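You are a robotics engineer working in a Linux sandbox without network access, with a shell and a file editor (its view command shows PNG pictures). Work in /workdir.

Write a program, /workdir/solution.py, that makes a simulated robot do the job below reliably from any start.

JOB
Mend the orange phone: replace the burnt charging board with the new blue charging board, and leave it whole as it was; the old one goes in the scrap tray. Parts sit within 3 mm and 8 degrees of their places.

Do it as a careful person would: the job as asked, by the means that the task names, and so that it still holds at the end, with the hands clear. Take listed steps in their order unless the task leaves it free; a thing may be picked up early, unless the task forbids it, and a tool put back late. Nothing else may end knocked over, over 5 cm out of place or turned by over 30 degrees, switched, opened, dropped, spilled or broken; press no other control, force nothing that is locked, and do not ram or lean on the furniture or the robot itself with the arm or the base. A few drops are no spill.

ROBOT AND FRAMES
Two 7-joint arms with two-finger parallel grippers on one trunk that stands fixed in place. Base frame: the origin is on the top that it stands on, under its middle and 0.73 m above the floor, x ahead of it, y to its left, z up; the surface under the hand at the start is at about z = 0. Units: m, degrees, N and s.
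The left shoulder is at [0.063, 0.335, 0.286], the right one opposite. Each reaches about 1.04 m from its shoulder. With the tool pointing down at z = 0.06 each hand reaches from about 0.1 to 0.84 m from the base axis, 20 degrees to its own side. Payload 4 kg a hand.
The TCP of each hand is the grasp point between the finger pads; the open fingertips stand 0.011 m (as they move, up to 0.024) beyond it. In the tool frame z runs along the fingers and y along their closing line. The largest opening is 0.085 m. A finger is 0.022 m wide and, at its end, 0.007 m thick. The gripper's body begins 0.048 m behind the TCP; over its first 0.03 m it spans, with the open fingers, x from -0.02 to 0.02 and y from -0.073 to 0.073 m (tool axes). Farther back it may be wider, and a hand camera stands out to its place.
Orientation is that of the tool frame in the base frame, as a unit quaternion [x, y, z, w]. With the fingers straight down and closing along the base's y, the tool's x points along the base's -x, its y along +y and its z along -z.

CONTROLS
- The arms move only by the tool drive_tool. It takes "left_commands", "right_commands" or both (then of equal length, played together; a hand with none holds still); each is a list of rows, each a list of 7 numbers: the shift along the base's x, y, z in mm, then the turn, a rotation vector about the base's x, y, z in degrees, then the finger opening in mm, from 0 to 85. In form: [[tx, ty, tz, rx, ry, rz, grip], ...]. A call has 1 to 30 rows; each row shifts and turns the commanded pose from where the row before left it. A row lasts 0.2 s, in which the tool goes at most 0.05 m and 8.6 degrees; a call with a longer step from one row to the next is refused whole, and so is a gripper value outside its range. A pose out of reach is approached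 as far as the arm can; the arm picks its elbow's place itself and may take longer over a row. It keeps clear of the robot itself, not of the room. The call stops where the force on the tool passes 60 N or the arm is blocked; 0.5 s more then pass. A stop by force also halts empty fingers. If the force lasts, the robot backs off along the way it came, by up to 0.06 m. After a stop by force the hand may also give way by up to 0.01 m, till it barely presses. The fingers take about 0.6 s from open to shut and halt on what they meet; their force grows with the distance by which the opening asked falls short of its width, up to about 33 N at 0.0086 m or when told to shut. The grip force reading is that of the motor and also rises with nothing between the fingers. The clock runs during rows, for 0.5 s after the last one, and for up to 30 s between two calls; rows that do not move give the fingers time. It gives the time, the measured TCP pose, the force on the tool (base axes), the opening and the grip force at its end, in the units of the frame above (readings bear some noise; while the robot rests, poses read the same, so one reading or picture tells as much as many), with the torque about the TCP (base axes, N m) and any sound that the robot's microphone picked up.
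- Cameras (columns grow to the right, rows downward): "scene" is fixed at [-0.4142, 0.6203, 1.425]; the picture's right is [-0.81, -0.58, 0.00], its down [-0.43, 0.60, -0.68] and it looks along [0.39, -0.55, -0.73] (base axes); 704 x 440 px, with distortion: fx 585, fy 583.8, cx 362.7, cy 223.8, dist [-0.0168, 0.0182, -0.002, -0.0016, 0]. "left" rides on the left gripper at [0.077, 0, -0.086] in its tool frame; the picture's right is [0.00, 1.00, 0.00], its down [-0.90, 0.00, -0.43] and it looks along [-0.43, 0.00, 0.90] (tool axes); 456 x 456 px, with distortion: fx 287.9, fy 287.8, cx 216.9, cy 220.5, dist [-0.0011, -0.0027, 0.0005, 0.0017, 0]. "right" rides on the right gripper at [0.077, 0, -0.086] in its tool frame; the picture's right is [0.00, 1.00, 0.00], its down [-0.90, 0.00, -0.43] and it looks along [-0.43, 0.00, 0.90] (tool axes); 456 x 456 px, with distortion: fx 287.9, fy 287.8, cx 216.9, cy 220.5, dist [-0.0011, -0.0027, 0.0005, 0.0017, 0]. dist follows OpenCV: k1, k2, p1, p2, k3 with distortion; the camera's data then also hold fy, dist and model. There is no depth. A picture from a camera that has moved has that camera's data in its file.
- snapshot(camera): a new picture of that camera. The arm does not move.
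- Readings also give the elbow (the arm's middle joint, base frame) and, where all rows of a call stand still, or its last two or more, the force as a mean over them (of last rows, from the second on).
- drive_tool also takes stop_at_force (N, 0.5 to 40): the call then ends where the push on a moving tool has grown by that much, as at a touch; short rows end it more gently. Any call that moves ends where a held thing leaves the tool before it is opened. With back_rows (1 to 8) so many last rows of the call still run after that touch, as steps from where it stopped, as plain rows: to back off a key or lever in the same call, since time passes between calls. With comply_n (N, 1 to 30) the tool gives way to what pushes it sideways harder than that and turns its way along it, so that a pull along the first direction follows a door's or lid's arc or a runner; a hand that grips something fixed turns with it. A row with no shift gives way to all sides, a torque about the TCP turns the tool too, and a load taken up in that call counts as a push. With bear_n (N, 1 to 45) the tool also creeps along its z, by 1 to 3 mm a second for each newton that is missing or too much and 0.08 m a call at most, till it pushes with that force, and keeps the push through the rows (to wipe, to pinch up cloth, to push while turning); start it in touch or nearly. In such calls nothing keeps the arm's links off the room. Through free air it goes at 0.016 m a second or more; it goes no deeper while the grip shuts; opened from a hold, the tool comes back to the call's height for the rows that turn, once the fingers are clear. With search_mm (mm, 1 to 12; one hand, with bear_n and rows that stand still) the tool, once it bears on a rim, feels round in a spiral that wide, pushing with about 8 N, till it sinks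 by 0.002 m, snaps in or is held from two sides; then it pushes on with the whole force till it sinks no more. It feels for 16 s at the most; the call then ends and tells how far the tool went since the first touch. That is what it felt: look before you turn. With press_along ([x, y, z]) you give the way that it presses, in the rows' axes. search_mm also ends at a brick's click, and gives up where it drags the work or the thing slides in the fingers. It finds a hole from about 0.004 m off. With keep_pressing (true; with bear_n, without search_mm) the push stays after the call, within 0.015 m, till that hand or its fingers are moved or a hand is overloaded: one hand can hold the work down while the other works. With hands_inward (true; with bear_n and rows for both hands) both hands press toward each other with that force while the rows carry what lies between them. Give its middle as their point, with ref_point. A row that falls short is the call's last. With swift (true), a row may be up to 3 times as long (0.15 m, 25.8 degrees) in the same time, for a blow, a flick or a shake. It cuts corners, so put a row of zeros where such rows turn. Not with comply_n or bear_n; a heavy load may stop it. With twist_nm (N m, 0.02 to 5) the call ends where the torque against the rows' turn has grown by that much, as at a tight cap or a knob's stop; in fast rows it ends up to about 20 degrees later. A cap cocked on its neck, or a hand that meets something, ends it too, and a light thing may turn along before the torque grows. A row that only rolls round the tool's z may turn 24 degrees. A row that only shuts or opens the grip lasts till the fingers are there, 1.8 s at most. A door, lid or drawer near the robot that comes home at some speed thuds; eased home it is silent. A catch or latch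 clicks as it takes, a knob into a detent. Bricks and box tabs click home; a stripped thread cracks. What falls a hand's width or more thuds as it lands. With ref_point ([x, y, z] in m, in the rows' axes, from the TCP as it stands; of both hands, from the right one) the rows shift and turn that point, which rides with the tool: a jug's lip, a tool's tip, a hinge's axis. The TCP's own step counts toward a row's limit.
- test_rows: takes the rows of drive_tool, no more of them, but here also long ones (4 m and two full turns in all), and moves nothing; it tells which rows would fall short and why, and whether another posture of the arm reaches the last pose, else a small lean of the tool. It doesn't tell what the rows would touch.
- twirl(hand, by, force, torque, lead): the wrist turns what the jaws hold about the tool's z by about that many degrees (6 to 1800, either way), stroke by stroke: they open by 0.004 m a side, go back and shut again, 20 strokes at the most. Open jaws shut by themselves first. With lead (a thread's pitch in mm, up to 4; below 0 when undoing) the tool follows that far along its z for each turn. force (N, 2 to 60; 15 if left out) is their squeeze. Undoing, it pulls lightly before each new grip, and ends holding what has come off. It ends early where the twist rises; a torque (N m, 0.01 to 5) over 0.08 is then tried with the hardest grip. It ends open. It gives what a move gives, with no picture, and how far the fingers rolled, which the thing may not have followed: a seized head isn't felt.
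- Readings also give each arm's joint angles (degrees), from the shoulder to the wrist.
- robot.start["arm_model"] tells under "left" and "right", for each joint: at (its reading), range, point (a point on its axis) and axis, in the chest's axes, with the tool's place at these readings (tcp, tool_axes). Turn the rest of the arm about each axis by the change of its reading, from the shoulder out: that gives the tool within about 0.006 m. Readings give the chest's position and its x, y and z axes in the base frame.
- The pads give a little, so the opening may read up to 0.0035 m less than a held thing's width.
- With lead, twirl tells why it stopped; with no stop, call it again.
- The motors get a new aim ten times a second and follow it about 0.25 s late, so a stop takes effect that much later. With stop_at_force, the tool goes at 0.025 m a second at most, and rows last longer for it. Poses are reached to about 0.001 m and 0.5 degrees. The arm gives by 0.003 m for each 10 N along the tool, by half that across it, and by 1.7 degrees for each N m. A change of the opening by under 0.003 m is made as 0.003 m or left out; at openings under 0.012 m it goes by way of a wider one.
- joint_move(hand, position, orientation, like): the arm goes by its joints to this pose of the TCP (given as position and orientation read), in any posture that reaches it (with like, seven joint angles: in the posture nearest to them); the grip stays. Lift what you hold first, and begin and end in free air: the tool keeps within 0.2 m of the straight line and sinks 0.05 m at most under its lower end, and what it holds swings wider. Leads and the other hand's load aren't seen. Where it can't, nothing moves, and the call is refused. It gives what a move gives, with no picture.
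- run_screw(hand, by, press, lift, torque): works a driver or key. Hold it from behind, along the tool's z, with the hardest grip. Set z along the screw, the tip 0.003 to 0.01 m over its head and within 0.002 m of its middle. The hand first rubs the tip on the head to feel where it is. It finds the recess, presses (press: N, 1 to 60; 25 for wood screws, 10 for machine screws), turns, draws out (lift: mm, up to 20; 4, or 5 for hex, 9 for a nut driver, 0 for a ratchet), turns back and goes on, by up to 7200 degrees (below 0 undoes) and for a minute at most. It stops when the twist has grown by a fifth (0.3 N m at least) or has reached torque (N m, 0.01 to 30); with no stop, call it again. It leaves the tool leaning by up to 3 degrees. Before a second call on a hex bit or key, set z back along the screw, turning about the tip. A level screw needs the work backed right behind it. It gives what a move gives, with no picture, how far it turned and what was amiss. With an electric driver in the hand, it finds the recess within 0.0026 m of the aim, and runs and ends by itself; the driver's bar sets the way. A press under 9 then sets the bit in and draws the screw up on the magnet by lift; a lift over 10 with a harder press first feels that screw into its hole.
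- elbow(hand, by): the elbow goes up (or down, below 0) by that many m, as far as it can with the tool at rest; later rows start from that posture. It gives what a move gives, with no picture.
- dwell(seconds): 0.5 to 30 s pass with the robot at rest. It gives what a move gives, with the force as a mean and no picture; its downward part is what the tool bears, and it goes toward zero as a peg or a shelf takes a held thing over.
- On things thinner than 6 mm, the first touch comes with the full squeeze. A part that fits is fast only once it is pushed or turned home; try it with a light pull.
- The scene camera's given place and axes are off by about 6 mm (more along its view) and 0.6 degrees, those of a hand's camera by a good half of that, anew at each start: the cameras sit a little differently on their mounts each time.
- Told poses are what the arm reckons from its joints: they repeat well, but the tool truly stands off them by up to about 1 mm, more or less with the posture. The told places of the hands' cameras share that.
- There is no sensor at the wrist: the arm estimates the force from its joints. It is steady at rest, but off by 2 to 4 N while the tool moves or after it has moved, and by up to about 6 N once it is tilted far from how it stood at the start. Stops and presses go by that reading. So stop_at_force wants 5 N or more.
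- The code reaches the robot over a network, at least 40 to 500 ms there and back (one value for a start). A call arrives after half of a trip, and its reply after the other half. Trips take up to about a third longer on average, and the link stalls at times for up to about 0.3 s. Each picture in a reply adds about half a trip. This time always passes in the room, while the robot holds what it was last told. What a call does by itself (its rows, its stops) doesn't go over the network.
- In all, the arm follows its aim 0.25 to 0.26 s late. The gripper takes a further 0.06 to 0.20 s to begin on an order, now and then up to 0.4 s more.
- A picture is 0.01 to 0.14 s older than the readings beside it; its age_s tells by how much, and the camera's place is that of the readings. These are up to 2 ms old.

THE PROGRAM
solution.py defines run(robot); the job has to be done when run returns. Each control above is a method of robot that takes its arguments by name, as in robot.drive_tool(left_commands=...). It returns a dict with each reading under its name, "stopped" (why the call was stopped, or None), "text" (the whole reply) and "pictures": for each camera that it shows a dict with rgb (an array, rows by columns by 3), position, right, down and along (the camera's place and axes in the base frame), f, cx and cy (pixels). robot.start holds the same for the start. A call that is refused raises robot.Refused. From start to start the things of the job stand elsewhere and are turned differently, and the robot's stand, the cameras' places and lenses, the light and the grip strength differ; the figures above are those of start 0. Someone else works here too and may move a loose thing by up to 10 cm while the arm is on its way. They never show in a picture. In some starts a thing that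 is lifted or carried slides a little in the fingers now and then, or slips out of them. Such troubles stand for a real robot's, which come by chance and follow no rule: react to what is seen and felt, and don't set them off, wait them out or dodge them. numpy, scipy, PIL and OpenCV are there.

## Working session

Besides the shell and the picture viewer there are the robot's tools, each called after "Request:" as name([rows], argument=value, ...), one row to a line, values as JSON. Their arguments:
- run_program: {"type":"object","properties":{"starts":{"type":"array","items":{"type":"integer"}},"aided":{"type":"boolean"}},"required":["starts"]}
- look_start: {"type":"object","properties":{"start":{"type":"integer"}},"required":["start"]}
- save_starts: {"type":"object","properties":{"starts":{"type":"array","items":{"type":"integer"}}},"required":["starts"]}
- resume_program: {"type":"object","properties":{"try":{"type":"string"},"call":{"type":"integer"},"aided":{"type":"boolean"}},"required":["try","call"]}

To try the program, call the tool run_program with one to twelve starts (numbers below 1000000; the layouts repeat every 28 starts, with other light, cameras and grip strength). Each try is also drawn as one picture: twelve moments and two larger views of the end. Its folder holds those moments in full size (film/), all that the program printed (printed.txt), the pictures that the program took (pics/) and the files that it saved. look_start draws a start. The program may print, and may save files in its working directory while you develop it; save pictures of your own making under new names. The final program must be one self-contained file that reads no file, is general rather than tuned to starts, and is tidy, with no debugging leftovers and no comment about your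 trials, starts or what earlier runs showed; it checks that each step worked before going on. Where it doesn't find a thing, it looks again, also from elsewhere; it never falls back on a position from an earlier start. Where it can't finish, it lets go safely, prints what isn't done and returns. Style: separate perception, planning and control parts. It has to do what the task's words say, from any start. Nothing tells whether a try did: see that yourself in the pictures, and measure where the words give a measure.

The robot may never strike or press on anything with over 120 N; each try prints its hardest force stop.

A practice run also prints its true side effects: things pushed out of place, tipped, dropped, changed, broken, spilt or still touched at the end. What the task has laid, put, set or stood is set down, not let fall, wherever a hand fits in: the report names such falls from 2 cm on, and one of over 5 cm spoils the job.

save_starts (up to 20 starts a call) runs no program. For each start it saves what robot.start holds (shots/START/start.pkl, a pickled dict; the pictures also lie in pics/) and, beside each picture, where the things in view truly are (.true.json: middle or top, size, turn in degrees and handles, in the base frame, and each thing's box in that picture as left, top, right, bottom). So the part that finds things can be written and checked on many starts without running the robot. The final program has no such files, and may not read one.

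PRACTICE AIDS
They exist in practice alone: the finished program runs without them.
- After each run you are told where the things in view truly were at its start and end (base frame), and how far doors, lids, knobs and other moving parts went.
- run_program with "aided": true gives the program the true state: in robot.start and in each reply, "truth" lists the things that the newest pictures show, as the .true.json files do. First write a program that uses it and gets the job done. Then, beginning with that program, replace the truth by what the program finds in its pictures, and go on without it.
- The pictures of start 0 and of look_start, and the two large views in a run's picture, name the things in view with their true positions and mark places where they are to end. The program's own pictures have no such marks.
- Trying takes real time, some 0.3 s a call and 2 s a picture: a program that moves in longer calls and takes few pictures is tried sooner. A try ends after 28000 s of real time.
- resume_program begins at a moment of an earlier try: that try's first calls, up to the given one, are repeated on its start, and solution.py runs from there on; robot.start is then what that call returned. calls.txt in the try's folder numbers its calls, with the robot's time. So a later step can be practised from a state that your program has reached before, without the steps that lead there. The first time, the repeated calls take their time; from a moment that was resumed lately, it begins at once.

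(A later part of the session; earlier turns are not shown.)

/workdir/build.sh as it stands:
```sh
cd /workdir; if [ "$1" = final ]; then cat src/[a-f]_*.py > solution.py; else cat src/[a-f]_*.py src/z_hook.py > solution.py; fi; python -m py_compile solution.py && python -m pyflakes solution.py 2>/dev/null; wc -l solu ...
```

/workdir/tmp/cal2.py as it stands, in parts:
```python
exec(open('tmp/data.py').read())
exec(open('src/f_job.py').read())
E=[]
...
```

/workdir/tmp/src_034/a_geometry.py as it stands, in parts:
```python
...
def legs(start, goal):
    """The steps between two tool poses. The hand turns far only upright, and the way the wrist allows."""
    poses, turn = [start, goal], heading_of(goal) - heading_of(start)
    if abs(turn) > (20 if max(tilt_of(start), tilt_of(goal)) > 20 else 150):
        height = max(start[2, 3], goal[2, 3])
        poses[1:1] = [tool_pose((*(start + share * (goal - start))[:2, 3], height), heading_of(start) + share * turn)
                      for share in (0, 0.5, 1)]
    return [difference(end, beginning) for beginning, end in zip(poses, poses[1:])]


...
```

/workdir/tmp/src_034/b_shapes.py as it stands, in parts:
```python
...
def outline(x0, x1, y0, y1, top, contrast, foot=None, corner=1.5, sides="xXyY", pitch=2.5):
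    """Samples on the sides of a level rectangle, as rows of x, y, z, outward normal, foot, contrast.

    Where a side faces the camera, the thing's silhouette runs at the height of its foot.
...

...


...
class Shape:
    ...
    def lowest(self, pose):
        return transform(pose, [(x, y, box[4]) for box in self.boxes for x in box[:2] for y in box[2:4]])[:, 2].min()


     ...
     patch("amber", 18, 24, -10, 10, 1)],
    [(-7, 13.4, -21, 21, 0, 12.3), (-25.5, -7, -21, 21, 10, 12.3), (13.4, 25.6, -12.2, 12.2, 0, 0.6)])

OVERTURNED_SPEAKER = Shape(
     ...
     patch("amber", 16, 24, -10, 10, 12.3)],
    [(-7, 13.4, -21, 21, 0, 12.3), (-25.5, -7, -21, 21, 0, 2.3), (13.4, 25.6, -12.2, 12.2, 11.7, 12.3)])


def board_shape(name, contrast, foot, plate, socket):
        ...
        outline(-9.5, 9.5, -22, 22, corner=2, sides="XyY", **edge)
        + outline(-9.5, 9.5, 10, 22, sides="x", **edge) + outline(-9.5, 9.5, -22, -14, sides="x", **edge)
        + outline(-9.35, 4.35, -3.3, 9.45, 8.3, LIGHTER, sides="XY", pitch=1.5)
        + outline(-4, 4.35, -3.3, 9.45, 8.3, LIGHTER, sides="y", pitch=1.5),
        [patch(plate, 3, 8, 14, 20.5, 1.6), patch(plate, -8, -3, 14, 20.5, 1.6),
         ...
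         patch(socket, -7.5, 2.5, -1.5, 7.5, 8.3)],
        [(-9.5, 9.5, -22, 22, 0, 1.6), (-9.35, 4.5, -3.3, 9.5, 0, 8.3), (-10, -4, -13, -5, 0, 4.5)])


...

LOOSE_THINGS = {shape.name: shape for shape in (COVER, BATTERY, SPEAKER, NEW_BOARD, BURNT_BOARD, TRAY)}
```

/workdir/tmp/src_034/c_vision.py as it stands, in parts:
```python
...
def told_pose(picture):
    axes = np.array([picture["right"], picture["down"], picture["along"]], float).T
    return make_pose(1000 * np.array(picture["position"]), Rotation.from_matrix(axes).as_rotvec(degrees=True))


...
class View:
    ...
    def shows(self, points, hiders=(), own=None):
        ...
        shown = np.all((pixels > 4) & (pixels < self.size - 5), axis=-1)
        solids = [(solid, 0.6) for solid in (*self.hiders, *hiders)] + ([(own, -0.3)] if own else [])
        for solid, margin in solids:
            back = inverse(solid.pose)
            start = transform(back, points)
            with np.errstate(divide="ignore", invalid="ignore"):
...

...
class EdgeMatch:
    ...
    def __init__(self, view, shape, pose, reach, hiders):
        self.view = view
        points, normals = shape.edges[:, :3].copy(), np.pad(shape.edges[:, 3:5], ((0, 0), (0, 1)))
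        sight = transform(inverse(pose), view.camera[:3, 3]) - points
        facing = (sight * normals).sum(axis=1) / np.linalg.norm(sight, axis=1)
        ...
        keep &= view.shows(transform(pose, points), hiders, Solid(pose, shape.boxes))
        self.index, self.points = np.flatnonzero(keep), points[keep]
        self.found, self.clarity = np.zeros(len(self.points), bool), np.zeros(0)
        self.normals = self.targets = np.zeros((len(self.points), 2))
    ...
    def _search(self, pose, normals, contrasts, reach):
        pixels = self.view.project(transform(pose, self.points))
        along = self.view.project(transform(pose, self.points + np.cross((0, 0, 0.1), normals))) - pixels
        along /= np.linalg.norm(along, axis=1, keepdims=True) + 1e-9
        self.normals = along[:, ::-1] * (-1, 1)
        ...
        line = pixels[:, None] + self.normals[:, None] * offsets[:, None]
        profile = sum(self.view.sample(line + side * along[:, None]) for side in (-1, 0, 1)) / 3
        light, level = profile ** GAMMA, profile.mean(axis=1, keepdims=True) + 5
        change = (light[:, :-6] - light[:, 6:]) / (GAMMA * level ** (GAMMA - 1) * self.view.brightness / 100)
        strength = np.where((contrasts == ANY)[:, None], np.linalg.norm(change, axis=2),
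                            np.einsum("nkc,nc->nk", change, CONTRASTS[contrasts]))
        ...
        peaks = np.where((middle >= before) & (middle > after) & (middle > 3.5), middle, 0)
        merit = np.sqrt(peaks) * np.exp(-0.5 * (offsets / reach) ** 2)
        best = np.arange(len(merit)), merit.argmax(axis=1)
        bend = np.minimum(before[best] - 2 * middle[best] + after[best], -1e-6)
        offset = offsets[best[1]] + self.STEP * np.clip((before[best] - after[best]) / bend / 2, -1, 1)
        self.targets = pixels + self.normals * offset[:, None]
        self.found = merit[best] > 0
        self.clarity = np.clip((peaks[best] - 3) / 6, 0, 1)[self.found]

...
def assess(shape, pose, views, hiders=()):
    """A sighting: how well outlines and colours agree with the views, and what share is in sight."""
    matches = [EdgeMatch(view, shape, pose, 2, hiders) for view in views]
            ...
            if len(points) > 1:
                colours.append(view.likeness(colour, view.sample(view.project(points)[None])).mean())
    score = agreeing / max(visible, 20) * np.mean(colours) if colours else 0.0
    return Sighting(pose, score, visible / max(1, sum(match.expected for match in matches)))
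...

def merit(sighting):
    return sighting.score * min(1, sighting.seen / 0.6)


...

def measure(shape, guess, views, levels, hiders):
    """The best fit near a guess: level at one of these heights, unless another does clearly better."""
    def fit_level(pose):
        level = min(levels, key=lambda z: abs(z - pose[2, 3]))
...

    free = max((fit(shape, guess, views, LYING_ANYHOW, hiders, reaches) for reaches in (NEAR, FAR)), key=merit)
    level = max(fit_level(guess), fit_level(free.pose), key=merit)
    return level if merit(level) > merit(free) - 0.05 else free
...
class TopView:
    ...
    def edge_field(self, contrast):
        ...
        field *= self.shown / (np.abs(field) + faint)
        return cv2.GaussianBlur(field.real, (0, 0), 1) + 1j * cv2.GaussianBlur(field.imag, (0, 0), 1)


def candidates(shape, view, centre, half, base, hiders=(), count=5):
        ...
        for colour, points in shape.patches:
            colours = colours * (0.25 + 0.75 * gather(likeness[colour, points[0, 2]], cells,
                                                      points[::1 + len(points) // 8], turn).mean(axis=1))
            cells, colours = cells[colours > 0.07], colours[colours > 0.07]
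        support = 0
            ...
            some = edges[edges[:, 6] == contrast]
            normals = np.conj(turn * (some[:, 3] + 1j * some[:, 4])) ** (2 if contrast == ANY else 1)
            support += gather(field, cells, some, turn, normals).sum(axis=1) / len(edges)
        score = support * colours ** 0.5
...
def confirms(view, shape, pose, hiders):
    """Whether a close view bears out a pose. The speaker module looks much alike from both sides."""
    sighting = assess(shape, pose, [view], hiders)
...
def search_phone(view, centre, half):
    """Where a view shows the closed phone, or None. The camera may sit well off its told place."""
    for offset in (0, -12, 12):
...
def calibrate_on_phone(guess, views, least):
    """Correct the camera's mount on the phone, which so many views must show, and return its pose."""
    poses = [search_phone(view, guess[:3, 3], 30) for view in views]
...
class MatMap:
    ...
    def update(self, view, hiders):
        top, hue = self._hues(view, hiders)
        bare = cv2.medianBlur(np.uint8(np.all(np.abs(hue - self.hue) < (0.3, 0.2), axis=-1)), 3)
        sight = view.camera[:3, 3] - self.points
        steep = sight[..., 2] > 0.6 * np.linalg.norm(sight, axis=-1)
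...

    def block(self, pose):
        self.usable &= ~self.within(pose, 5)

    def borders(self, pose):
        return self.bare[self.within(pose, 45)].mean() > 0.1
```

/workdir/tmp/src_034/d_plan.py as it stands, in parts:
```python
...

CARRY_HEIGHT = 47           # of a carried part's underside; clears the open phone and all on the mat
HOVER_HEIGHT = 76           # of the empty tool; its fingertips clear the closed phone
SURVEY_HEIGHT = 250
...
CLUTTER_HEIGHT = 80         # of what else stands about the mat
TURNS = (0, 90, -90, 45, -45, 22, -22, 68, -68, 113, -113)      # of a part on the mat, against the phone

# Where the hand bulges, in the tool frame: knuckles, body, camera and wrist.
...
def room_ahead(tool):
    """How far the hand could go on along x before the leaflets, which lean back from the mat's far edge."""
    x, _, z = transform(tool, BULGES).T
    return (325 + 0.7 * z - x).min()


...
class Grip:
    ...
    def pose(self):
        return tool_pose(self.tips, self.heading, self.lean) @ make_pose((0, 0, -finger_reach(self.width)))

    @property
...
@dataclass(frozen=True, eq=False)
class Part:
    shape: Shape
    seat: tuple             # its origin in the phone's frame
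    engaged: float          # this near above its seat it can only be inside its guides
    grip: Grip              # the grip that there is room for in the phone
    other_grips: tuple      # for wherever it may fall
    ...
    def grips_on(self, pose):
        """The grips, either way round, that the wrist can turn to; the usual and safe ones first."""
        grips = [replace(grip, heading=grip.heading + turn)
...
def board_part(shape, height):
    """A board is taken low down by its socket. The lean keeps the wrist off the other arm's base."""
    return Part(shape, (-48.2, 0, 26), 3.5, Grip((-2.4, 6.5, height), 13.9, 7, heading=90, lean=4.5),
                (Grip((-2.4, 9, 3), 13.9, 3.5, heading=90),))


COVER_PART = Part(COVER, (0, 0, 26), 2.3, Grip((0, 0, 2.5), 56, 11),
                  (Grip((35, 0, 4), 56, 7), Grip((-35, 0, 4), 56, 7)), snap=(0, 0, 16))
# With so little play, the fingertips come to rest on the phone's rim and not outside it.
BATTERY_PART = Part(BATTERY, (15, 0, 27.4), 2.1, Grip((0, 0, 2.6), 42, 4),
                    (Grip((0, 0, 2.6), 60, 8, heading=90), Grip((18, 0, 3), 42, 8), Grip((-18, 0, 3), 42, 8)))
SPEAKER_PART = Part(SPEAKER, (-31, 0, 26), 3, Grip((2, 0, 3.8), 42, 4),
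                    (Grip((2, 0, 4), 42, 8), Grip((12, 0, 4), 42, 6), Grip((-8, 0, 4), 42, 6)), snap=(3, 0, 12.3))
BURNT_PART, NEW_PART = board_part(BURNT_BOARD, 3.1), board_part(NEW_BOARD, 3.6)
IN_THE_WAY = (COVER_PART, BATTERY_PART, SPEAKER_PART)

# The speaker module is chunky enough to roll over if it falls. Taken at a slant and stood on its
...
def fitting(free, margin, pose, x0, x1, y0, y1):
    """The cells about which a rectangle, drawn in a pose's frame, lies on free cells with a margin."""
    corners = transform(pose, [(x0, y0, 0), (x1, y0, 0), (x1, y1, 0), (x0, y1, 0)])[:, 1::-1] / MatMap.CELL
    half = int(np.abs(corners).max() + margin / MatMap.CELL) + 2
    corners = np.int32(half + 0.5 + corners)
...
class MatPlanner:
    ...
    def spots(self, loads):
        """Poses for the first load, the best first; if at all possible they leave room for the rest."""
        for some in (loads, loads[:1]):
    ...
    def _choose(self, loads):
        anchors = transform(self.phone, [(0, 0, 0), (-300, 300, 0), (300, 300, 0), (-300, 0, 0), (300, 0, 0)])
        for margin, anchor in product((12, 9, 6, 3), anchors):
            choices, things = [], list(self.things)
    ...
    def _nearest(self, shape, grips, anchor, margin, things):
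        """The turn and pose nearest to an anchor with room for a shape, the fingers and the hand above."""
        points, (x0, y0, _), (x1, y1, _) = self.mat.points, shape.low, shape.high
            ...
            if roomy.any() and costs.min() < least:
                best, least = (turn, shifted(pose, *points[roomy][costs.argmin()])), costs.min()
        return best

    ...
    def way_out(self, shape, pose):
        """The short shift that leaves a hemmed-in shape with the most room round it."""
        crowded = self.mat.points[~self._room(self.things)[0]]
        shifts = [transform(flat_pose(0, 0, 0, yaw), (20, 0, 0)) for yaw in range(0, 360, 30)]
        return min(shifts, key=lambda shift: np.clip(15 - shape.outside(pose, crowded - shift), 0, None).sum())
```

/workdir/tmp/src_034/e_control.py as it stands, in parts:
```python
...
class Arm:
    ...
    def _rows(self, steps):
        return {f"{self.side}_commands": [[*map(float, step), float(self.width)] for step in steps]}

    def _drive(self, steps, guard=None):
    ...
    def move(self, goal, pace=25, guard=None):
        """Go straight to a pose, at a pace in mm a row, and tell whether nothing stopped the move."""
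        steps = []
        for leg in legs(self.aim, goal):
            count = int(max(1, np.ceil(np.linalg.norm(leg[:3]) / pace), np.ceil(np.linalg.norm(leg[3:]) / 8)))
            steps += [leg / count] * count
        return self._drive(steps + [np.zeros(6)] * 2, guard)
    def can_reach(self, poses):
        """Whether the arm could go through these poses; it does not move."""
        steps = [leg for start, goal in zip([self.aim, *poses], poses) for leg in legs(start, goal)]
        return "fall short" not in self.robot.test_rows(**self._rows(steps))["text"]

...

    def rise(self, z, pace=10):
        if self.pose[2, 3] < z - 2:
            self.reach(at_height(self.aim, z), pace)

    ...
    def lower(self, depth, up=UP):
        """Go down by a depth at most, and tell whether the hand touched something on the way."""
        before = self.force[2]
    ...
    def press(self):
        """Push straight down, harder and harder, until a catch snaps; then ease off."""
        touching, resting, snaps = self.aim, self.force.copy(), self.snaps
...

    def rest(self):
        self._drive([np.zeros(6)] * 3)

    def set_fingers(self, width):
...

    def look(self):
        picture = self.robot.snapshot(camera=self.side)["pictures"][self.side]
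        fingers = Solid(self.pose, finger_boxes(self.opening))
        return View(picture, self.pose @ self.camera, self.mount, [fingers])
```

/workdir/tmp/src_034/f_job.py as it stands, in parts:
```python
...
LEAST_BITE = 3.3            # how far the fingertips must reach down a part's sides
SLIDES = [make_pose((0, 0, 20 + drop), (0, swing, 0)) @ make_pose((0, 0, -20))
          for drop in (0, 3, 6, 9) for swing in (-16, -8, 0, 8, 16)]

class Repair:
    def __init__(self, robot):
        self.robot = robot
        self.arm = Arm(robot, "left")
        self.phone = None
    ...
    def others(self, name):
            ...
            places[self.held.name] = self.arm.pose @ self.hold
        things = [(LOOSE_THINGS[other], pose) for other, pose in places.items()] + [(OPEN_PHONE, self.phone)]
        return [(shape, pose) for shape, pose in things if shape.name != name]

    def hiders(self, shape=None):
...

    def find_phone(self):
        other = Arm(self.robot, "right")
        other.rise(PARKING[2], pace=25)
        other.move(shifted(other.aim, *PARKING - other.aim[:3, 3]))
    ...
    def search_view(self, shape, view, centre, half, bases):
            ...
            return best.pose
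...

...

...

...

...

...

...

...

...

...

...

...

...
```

```bash
cd /workdir && cat > tmp/tidy.py <<'E'
import re
def sub(f, pairs):
    p='src/'+f; s=open(p).read()
    for a,b in pairs:
        assert s.count(a)==1,(f,a,s.count(a))
        s=s.replace(a,b)
    open(p,'w').write(s)

sub('a_geometry.py',[
('''    """The steps between two tool poses. The hand turns far only upright, and the way the wrist allows."""
    poses, turn = [start, goal], heading_of(goal) - heading_of(start)
    if abs(turn) > (20 if max(tilt_of(start), tilt_of(goal)) > 20 else 150):
        height = max(start[2, 3], goal[2, 3])
        poses[1:1] = [tool_pose((*(start + share * (goal - start))[:2, 3], height), heading_of(start) + share * turn)
                      for share in (0, 0.5, 1)]
    return''','''    """The steps between two tool poses. Wide turns are made upright, the way the wrist allows."""
    poses, turn = [start], heading_of(goal) - heading_of(start)
    if abs(turn) > (20 if max(tilt_of(start), tilt_of(goal)) > 20 else 150):
        height = max(start[2, 3], goal[2, 3])
        for share in (0, 0.5, 1):
            x, y = (start + share * (goal - start))[:2, 3]
            poses.append(tool_pose((x, y, height), heading_of(start) + share * turn))
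    poses.append(goal)
    return'''),
])

sub('b_shapes.py',[
('''    """Samples on the sides of a level rectangle, as rows of x, y, z, outward normal, foot, contrast.
''','''    """Samples on a level rectangle's sides, as rows of x, y, z, outward normal, foot, contrast.
'''),
('''        return transform(pose, [(x, y, box[4]) for box in self.boxes for x in box[:2] for y in box[2:4]])[:, 2].min()
''','''        """The height of the thing's lowest point."""
        corners = [(x, y, box[4]) for box in self.boxes for x in box[:2] for y in box[2:4]]
        return transform(pose, corners)[:, 2].min()
'''),
('''    [(-7, 13.4, -21, 21, 0, 12.3), (-25.5, -7, -21, 21, 10, 12.3), (13.4, 25.6, -12.2, 12.2, 0, 0.6)])''',
'''    [(-7, 13.4, -21, 21, 0, 12.3), (-25.5, -7, -21, 21, 10, 12.3),
     (13.4, 25.6, -12.2, 12.2, 0, 0.6)])'''),
('''    [(-7, 13.4, -21, 21, 0, 12.3), (-25.5, -7, -21, 21, 0, 2.3), (13.4, 25.6, -12.2, 12.2, 11.7, 12.3)])''',
'''    [(-7, 13.4, -21, 21, 0, 12.3), (-25.5, -7, -21, 21, 0, 2.3),
     (13.4, 25.6, -12.2, 12.2, 11.7, 12.3)])'''),
('''        + outline(-9.5, 9.5, 10, 22, sides="x", **edge) + outline(-9.5, 9.5, -22, -14, sides="x", **edge)
''','''        + outline(-9.5, 9.5, 10, 22, sides="x", **edge)
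        + outline(-9.5, 9.5, -22, -14, sides="x", **edge)
'''),
('''        [(-9.5, 9.5, -22, 22, 0, 1.6), (-9.35, 4.5, -3.3, 9.5, 0, 8.3), (-10, -4, -13, -5, 0, 4.5)])''',
'''        [(-9.5, 9.5, -22, 22, 0, 1.6), (-9.35, 4.5, -3.3, 9.5, 0, 8.3),
         (-10, -4, -13, -5, 0, 4.5)])'''),
('''LOOSE_THINGS = {shape.name: shape for shape in (COVER, BATTERY, SPEAKER, NEW_BOARD, BURNT_BOARD, TRAY)}
''','''LOOSE_THINGS = {shape.name: shape
                for shape in (COVER, BATTERY, SPEAKER, NEW_BOARD, BURNT_BOARD, TRAY)}

'''),
])

sub('c_vision.py',[
('''    axes = np.array([picture["right"], picture["down"], picture["along"]], float).T
    return make_pose(1000 * np.array(picture["position"]), Rotation.from_matrix(axes).as_rotvec(degrees=True))
''','''    """Where the robot reckons that a picture's camera stood."""
    axes = np.array([picture["right"], picture["down"], picture["along"]], float).T
    turn = Rotation.from_matrix(axes).as_rotvec(degrees=True)
    return make_pose(1000 * np.array(picture["position"]), turn)
'''),
('''        solids = [(solid, 0.6) for solid in (*self.hiders, *hiders)] + ([(own, -0.3)] if own else [])
''','''        solids = [(solid, 0.6) for solid in (*self.hiders, *hiders)]
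        if own:
            solids.append((own, -0.3))
'''),
('''        points, normals = shape.edges[:, :3].copy(), np.pad(shape.edges[:, 3:5], ((0, 0), (0, 1)))
''','''        points, normals = shape.edges[:, :3].copy(), np.pad(shape.edges[:, 3:5], ((0, 0), (0, 1)))
'''),
('''        self.index, self.points = np.flatnonzero(keep), points[keep]
''','''        self.points = points[keep]
'''),
('''        pixels = self.view.project(transform(pose, self.points))
        along = self.view.project(transform(pose, self.points + np.cross((0, 0, 0.1), normals))) - pixels
''','''        """Scan across the outline at each of its points for the nearest strong change of colour."""
        view = self.view
        pixels = view.project(transform(pose, self.points))
        along = view.project(transform(pose, self.points + np.cross(0.1 * UP, normals))) - pixels
'''),
('''        profile = sum(self.view.sample(line + side * along[:, None]) for side in (-1, 0, 1)) / 3
        light, level = profile ** GAMMA, profile.mean(axis=1, keepdims=True) + 5
        change = (light[:, :-6] - light[:, 6:]) / (GAMMA * level ** (GAMMA - 1) * self.view.brightness / 100)
''','''        profile = sum(view.sample(line + side * along[:, None]) for side in (-1, 0, 1)) / 3
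        light, level = profile ** GAMMA, profile.mean(axis=1, keepdims=True) + 5
        percent = GAMMA * level ** (GAMMA - 1) * view.brightness / 100
        change = (light[:, :-6] - light[:, 6:]) / percent
'''),
('''        merit = np.sqrt(peaks) * np.exp(-0.5 * (offsets / reach) ** 2)
        best = np.arange(len(merit)), merit.argmax(axis=1)
        bend = np.minimum(before[best] - 2 * middle[best] + after[best], -1e-6)
        offset = offsets[best[1]] + self.STEP * np.clip((before[best] - after[best]) / bend / 2, -1, 1)
        self.targets = pixels + self.normals * offset[:, None]
        self.found = merit[best] > 0
''','''        appeal = np.sqrt(peaks) * np.exp(-0.5 * (offsets / reach) ** 2)
        best = np.arange(len(appeal)), appeal.argmax(axis=1)
        bend = np.minimum(before[best] - 2 * middle[best] + after[best], -1e-6)
        fraction = np.clip((before[best] - after[best]) / bend / 2, -1, 1)
        self.targets = pixels + self.normals * (offsets[best[1]] + self.STEP * fraction)[:, None]
        self.found = appeal[best] > 0
'''),
('''    """A sighting: how well outlines and colours agree with the views, and what share is in sight."""''',
 '''    """A sighting: how well outlines and colours agree with the views, and what share shows."""'''),
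('''                colours.append(view.likeness(colour, view.sample(view.project(points)[None])).mean())
''','''                rgb = view.sample(view.project(points)[None])
                colours.append(view.likeness(colour, rgb).mean())
'''),
('''def merit(sighting):
    return''','''def merit(sighting):
    """A sighting's score, marked down where little of the thing is in sight."""
    return'''),
('''def measure(shape, guess, views, levels, hiders):
    """The best fit near a guess: level at one of these heights, unless another does clearly better."""
''','''def fit_widely(shape, guess, views, leeway, hiders):
    """The better of a fit to the nearest edges and one that looks farther afield."""
    return max((fit(shape, guess, views, leeway, hiders, reaches) for reaches in (NEAR, FAR)),
               key=merit)


def measure(shape, guess, views, levels, hiders):
    """The best fit near a guess: level at one of these heights, unless clearly otherwise."""
'''),
('''    free = max((fit(shape, guess, views, LYING_ANYHOW, hiders, reaches) for reaches in (NEAR, FAR)), key=merit)
''','''    free = fit_widely(shape, guess, views, LYING_ANYHOW, hiders)
'''),
('''        return cv2.GaussianBlur(field.real, (0, 0), 1) + 1j * cv2.GaussianBlur(field.imag, (0, 0), 1)
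''','''        real, imaginary = (cv2.GaussianBlur(half, (0, 0), 1) for half in (field.real, field.imag))
        return real + 1j * imaginary
'''),
('''            colours = colours * (0.25 + 0.75 * gather(likeness[colour, points[0, 2]], cells,
                                                      points[::1 + len(points) // 8], turn).mean(axis=1))
''','''            few = points[::1 + len(points) // 8]
            share = gather(likeness[colour, points[0, 2]], cells, few, turn).mean(axis=1)
            colours = colours * (0.25 + 0.75 * share)
'''),
('''            normals = np.conj(turn * (some[:, 3] + 1j * some[:, 4])) ** (2 if contrast == ANY else 1)
''','''            power = 2 if contrast == ANY else 1
            normals = np.conj(turn * (some[:, 3] + 1j * some[:, 4])) ** power
'''),
('''    """Whether a close view bears out a pose. The speaker module looks much alike from both sides."""''',
 '''    """Whether a close view bears out a pose. The speaker module's two sides look much alike."""'''),
('''    """Where a view shows the closed phone, or None. The camera may sit well off its told place."""''',
 '''    """Where a view shows the closed phone, or None. The camera may sit off its told place."""'''),
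('''    """Correct the camera's mount on the phone, which so many views must show, and return its pose."""''',
 '''    """Correct the camera's mount on the phone, which so many views must show; return its pose."""'''),
('''        bare = cv2.medianBlur(np.uint8(np.all(np.abs(hue - self.hue) < (0.3, 0.2), axis=-1)), 3)
''','''        bare = cv2.medianBlur(np.uint8(np.all(np.abs(hue - self.hue) < (0.3, 0.2), axis=-1)), 3)
'''),
('''    def block(self, pose):
        self.usable''','''    def block(self, pose):
        """Rule out a spot that has turned out not to be free."""
        self.usable'''),
('''    def borders(self, pose):
        return self.bare[self.within(pose, 45)].mean() > 0.1
''','''    def borders(self, pose):
        """Whether there is bare mat near a pose."""
        return self.bare[self.within(pose, 45)].mean() > 0.1

'''),
])

sub('d_plan.py',[
('''CARRY_HEIGHT = 47           # of a carried part's underside; clears the open phone and all on the mat
''','''CARRY_HEIGHT = 47           # of a carried part's underside; clears the phone and all on the mat
'''),
('''TURNS = (0, 90, -90, 45, -45, 22, -22, 68, -68, 113, -113)      # of a part on the mat, against the phone
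''','''FAR_EDGE = 325              # the hand keeps on this side of it; leaflets lean back from there

# How a part may be turned on the mat, against the phone.
TURNS = (0, 90, -90, 45, -45, 22, -22, 68, -68, 113, -113)
'''),
('''    """How far the hand could go on along x before the leaflets, which lean back from the mat's far edge."""
    x, _, z = transform(tool, BULGES).T
    return (325 + 0.7 * z - x).min()
''','''    """How far the hand could go on along x before it met what leans at the mat's far edge."""
    x, _, z = transform(tool, BULGES).T
    return (FAR_EDGE + 0.7 * z - x).min()
'''),
('''        return tool_pose(self.tips, self.heading, self.lean) @ make_pose((0, 0, -finger_reach(self.width)))
''','''        tips = tool_pose(self.tips, self.heading, self.lean)
        return tips @ make_pose((0, 0, -finger_reach(self.width)))
'''),
('''class Part:
    shape: Shape
''','''class Part:
    """A part of the phone, with where it belongs and how it is handled."""

    shape: Shape
'''),
('''        """The grips, either way round, that the wrist can turn to; the usual and safe ones first."""''',
 '''        """The grips, either way round, that the wrist can turn to; usual and safe ones first."""'''),
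('''    """A board is taken low down by its socket. The lean keeps the wrist off the other arm's base."""
    return Part(shape, (-48.2, 0, 26), 3.5, Grip((-2.4, 6.5, height), 13.9, 7, heading=90, lean=4.5),
                (Grip((-2.4, 9, 3), 13.9, 3.5, heading=90),))


COVER_PART = Part(COVER, (0, 0, 26), 2.3, Grip((0, 0, 2.5), 56, 11),
                  (Grip((35, 0, 4), 56, 7), Grip((-35, 0, 4), 56, 7)), snap=(0, 0, 16))
# With so little play, the fingertips come to rest on the phone's rim and not outside it.
BATTERY_PART = Part(BATTERY, (15, 0, 27.4), 2.1, Grip((0, 0, 2.6), 42, 4),
                    (Grip((0, 0, 2.6), 60, 8, heading=90), Grip((18, 0, 3), 42, 8), Grip((-18, 0, 3), 42, 8)))
SPEAKER_PART = Part(SPEAKER, (-31, 0, 26), 3, Grip((2, 0, 3.8), 42, 4),
                    (Grip((2, 0, 4), 42, 8), Grip((12, 0, 4), 42, 6), Grip((-8, 0, 4), 42, 6)), snap=(3, 0, 12.3))
BURNT_PART, NEW_PART = board_part(BURNT_BOARD, 3.1), board_part(NEW_BOARD, 3.6)
IN_THE_WAY = (COVER_PART, BATTERY_PART, SPEAKER_PART)
''','''    """A board is taken low down by its socket. The lean keeps the wrist off the other arm."""
    return Part(shape, seat=(-48.2, 0, 26), engaged=3.5,
                grip=Grip((-2.4, 6.5, height), 13.9, 7, heading=90, lean=4.5),
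                other_grips=(Grip((-2.4, 9, 3), 13.9, 3.5, heading=90),))


BURNT_PART, NEW_PART = board_part(BURNT_BOARD, 3.1), board_part(NEW_BOARD, 3.6)

COVER_PART = Part(
    COVER, seat=(0, 0, 26), engaged=2.3, grip=Grip((0, 0, 2.5), 56, 11), snap=(0, 0, 16),
    other_grips=(Grip((35, 0, 4), 56, 7), Grip((-35, 0, 4), 56, 7)))

# With so little play, the fingertips come to rest on the phone's rim and not outside it.
BATTERY_PART = Part(
    BATTERY, seat=(15, 0, 27.4), engaged=2.1, grip=Grip((0, 0, 2.6), 42, 4),
    other_grips=(Grip((0, 0, 2.6), 60, 8, heading=90),
                 Grip((18, 0, 3), 42, 8), Grip((-18, 0, 3), 42, 8)))

SPEAKER_PART = Part(
    SPEAKER, seat=(-31, 0, 26), engaged=3, grip=Grip((2, 0, 3.8), 42, 4), snap=(3, 0, 12.3),
    other_grips=(Grip((2, 0, 4), 42, 8), Grip((12, 0, 4), 42, 6), Grip((-8, 0, 4), 42, 6)))

# What covers the charging board, from the outside in.
IN_THE_WAY = (COVER_PART, BATTERY_PART, SPEAKER_PART)
'''),
('''    """The cells about which a rectangle, drawn in a pose's frame, lies on free cells with a margin."""
    corners = transform(pose, [(x0, y0, 0), (x1, y0, 0), (x1, y1, 0), (x0, y1, 0)])[:, 1::-1] / MatMap.CELL
''','''    """The cells about which a rectangle in a pose's frame lies on free cells, with a margin."""
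    rectangle = [(x0, y0, 0), (x1, y0, 0), (x1, y1, 0), (x0, y1, 0)]
    corners = transform(pose, rectangle)[:, 1::-1] / MatMap.CELL
'''),
('''        """Poses for the first load, the best first; if at all possible they leave room for the rest."""''',
 '''        """Poses for the first load, the best first; if possible they leave room for the rest."""'''),
('''        anchors = transform(self.phone, [(0, 0, 0), (-300, 300, 0), (300, 300, 0), (-300, 0, 0), (300, 0, 0)])
''','''        """The turn and pose for the first load in the roomiest packing of them all, or None."""
        anchors = transform(self.phone, [(0, 0, 0), (-300, 300, 0), (300, 300, 0),
                                         (-300, 0, 0), (300, 0, 0)])
'''),
('''        """The turn and pose nearest to an anchor with room for a shape, the fingers and the hand above."""''',
 '''        """The turn and pose nearest to an anchor with room for a shape, fingers and hand."""'''),
('''                best, least = (turn, shifted(pose, *points[roomy][costs.argmin()])), costs.min()
''','''                best, least = (turn, shifted(pose, *points[roomy][costs.argmin()])), costs.min()
'''),
('''        crowded = self.mat.points[~self._room(self.things)[0]]
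        shifts = [transform(flat_pose(0, 0, 0, yaw), (20, 0, 0)) for yaw in range(0, 360, 30)]
        return min(shifts, key=lambda shift: np.clip(15 - shape.outside(pose, crowded - shift), 0, None).sum())
''','''        def crowding(shift):
            return np.clip(15 - shape.outside(pose, taken - shift), 0, None).sum()

        taken = self.mat.points[~self._room(self.things)[0]]
        shifts = [transform(flat_pose(0, 0, 0, yaw), (20, 0, 0)) for yaw in range(0, 360, 30)]
        return min(shifts, key=crowding)
'''),
])

sub('e_control.py',[
('''        return {f"{self.side}_commands": [[*map(float, step), float(self.width)] for step in steps]}
''','''        rows = [[*map(float, step), float(self.width)] for step in steps]
        return {f"{self.side}_commands": rows}
'''),
('''        """Go straight to a pose, at a pace in mm a row, and tell whether nothing stopped the move."""
        steps = []
        for leg in legs(self.aim, goal):
            count = int(max(1, np.ceil(np.linalg.norm(leg[:3]) / pace), np.ceil(np.linalg.norm(leg[3:]) / 8)))
''','''        """Go straight to a pose, at a pace in mm a row, and tell whether nothing stopped it."""
        steps = []
        for leg in legs(self.aim, goal):
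            distance, angle = np.linalg.norm(leg[:3]), np.linalg.norm(leg[3:])
            count = int(np.ceil(max(1, distance / pace, angle / 8)))
'''),
('''        steps = [leg for start, goal in zip([self.aim, *poses], poses) for leg in legs(start, goal)]
''','''        steps = [leg for way in zip([self.aim, *poses], poses) for leg in legs(*way)]
'''),
('''    def rise(self, z, pace=10):
''','''    def rise(self, z, pace=10):
        """Go straight up to a height, unless the hand is that high already."""
'''),
('''        """Go down by a depth at most, and tell whether the hand touched something on the way."""''',
 '''        """Go down by a depth at most, and tell whether the hand touched something on the way."""'''),
('''        """Push straight down, harder and harder, until a catch snaps; then ease off."""''',
 '''        """Push down harder and harder, then ease off; tell whether a catch was heard to snap."""'''),
('''    def rest(self):
''','''    def rest(self):
        """Stand still while the fingers go to their width."""
'''),
('''    def look(self):
''','''    def look(self):
        """A new view from the hand camera."""
'''),
('''        return View(picture, self.pose @ self.camera, self.mount, [fingers])
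''','''        return View(picture, self.pose @ self.camera, self.mount, [fingers])

'''),
])

sub('f_job.py',[
('''SLIDES = [make_pose''','''
# Ways in which a part may have sunk and swung between the pads, in the tool frame.
SLIDES = [make_pose'''),
('''class Repair:
    def __init__''','''class Repair:
    """The job's steps, with what is known so far of the phone and the loose things."""

    def __init__'''),
('''        things = [(LOOSE_THINGS[other], pose) for other, pose in places.items()] + [(OPEN_PHONE, self.phone)]
''','''        things = [(LOOSE_THINGS[other], pose) for other, pose in places.items()]
        things.append((OPEN_PHONE, self.phone))
'''),
('''    def find_phone(self):
''','''    def find_phone(self):
        """Park the right hand, and look for the phone, first where the scene camera shows it."""
'''),
('''        """Where a view shows a thing on one of these heights, or None. Off the mat it must be beyond doubt."""
        sightings = [search(shape, view, centre, half, self.table + base, self.hiders(shape),
                            LYING_FLAT if shape is TRAY else LYING_ANYHOW) for base in bases]
''','''        """Where a view shows a thing on one of these heights, or None.

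        Away from the mat and the jig, a sighting counts only if it is beyond doubt.
        """
        leeway, hiders = LYING_FLAT if shape is TRAY else LYING_ANYHOW, self.hiders(shape)
        sightings = [search(shape, view, centre, half, self.table + base, hiders, leeway)
                     for base in bases]
'''),
('''            if all(self.arm.can_reach([self.over(spot @ grip.pose), spot @ grip.pose]) for grip in grips):
''','''            tools = [spot @ grip.pose for grip in grips]
            if all(self.arm.can_reach([self.over(tool), tool]) for tool in tools):
'''),
('''    def over(self, tool):
''','''    def over(self, tool):
        """A tool pose raised to where the empty hand hovers."""
'''),
('''        """Measure a part from two views close above where it should be; None if it is not about there."""''',
 '''        """Measure a part from two close views of where it should be; None if it is not there."""'''),
('''        pose = sighting.pose if merit(sighting) > 0.8 else self.search_view(
            shape, views[0], guess[:2, 3], 120, {0, BLOCK_TOP, round(guess[2, 3] - self.table)})
        if pose is None:
''','''        pose = sighting.pose
        if merit(sighting) <= 0.8:
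            bases = {0, BLOCK_TOP, round(guess[2, 3] - self.table)}
            pose = self.search_view(shape, views[0], guess[:2, 3], 120, bases)
        if pose is None:
'''),
('''    def is_seated(self, part, pose):
''','''    def is_seated(self, part, pose):
        """Whether a part at this pose is in its place in the phone."""
'''),
('''        """See how far the held part has slid in the fingers since it was taken, and return the view."""''',
 '''        """See how far the held part has slid in the fingers, and return the view."""'''),
('''            slid = max((fit(part.shape, tool @ slide @ self.first_hold, [view], 2 * leeway, hiders)
                        for slide in SLIDES), key=lambda other: other.score)
''','''            guesses = [tool @ slide @ self.first_hold for slide in SLIDES]
            slid = max((fit(part.shape, guess, [view], 2 * leeway, hiders) for guess in guesses),
                       key=lambda other: other.score)
'''),
('''        """Take a part and lift it to the carrying height; tell whether the fingers got round it."""''',
 '''        """Take a part and lift it; tell whether the fingers got round it."""'''),
('''    def lift(self):
''','''    def lift(self):
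        """Raise the held part to the carrying height."""
'''),
('''    def release(self):
''','''    def release(self):
        """Open the fingers a little, and go up clear of the part."""
'''),
('''        top = transform(pose, (*part.grip.tips[:2], part.shape.face)) + (0, 0, finger_reach(0))
        arm.rise(self.table + HOVER_HEIGHT)
        arm.set_fingers(0)
        if arm.move(self.over(tool_pose(top, heading_of(arm.aim)))) and arm.lower(arm.pose[2, 3] - top[2] + 5):
''','''        top = transform(pose, (*part.grip.tips[:2], part.shape.face)) + (0, 0, finger_reach(0))
        arm.rise(self.table + HOVER_HEIGHT)
        arm.set_fingers(0)
        arrived = arm.move(self.over(tool_pose(top, heading_of(arm.aim))))
        if arrived and arm.lower(arm.pose[2, 3] - top[2] + 5):
'''),
('''    def locate_upright(self, part):
''','''    def locate_upright(self, part):
        """Where a part lies, once it has been turned the right way up if need be."""
'''),
('''    def take_out(self, part):
''','''    def take_out(self, part):
        """Lift a part out of the phone and lay it on the mat."""
'''),
('''    def scrap(self, part):
        tray, pose''','''    def scrap(self, part):
        """Lift a part out of the phone and lay it in the middle of the tray."""
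        tray, pose'''),
('''        self.carry(flat_pose(*tray[:2, 3], self.table + CARRY_HEIGHT, yaw_of(self.phone)))
        view = self.arm.look()
        sighting = max((fit(TRAY, tray, [view], LYING_FLAT, self.hiders(TRAY), reaches) for reaches in (NEAR, FAR)),
                       key=merit)
''','''        yaw = yaw_of(self.phone)
        self.carry(flat_pose(*tray[:2, 3], self.table + CARRY_HEIGHT, yaw))
        sighting = fit_widely(TRAY, tray, [self.arm.look()], LYING_FLAT, self.hiders(TRAY))
'''),
('''        self.set_down(flat_pose(*sighting.pose[:2, 3], self.table, yaw_of(self.phone)), highest=TRAY_FLOOR + 5)
        pose = self.locate(part)
        if TRAY.outside(self.find_tray(), pose[:3, 3]) > -12 or pose[2, 3] > self.table + TRAY_FLOOR + 4:
''','''        self.set_down(flat_pose(*sighting.pose[:2, 3], self.table, yaw), highest=TRAY_FLOOR + 5)
        point = self.locate(part)[:3, 3]
        if TRAY.outside(self.find_tray(), point) > -12 or point[2] > self.table + TRAY_FLOOR + 4:
'''),
('''    def put_in(self, part):
''','''    def put_in(self, part):
        """Fit a part into the phone, and press it home if it is a snap fit."""
'''),
('''        return ([("find the phone", self.find_phone, ()), ("measure the phone", self.measure_phone, ())]
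                + [(f"take out the {part.name}", self.take_out, (part,)) for part in IN_THE_WAY]
                + [(f"put the {BURNT_PART.name} in the tray", self.scrap, (BURNT_PART,))]
                + [(f"put in the {part.name}", self.put_in, (part,)) for part in (NEW_PART, *IN_THE_WAY[::-1])])

    def persist(self, action, arguments):
''','''        to_fit = (NEW_PART, *reversed(IN_THE_WAY))
        return [("find the phone", self.find_phone, ()),
                ("measure the phone", self.measure_phone, ()),
                *((f"take out the {part.name}", self.take_out, (part,)) for part in IN_THE_WAY),
                (f"put the {BURNT_PART.name} in the tray", self.scrap, (BURNT_PART,)),
                *((f"put in the {part.name}", self.put_in, (part,)) for part in to_fit)]

    def persist(self, action, arguments):
        """Do a step, and after a mishap do it afresh with empty fingers."""
'''),
])
# exactly two blank lines between the files
import glob
fs=sorted(glob.glob('src/[a-f]_*.py'))
for f in fs:
    s=open(f).read().rstrip('\n')+('\n' if f==fs[-1] else '\n\n\n'); open(f,'w').write(s)
E
python tmp/tidy.py && sh build.sh final && awk 'length>100{print FILENAME":"FNR": "length": "$0}' src/[a-f]_*.py; python tmp/unused.py; grep -n -B3 '^# -----' solution.py | head -70
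```

```text
1476 solution.py
used once: ['run']
20-    """A step that went wrong in a way that another go may mend."""
21-
22-
23:# ----------------------------------------------------------------------------
24-# Geometry
25:# ----------------------------------------------------------------------------
--
125-    return one_side + other_side + [(-20, 20, -45, 45, -120, -48)]
126-
127-
128:# ----------------------------------------------------------------------------
129-# Perception: what the things look like
130:# ----------------------------------------------------------------------------
--
299-                for shape in (COVER, BATTERY, SPEAKER, NEW_BOARD, BURNT_BOARD, TRAY)}
300-
301-
302:# ----------------------------------------------------------------------------
303-# Perception: finding and measuring things in pictures
304:# ----------------------------------------------------------------------------
--
684-        return self.bare[self.within(pose, 45)].mean() > 0.1
685-
686-
687:# ----------------------------------------------------------------------------
688-# Planning: how each part is held, and where it goes
689:# ----------------------------------------------------------------------------
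--
892-        return min(shifts, key=crowding)
893-
894-
895:# ----------------------------------------------------------------------------
896-# Control: the arm
897:# ----------------------------------------------------------------------------
--
1016-        return View(picture, self.pose @ self.camera, self.mount, [fingers])
1017-
1018-
1019:# ----------------------------------------------------------------------------
1020-# Control: the repair
1021:# ----------------------------------------------------------------------------
```

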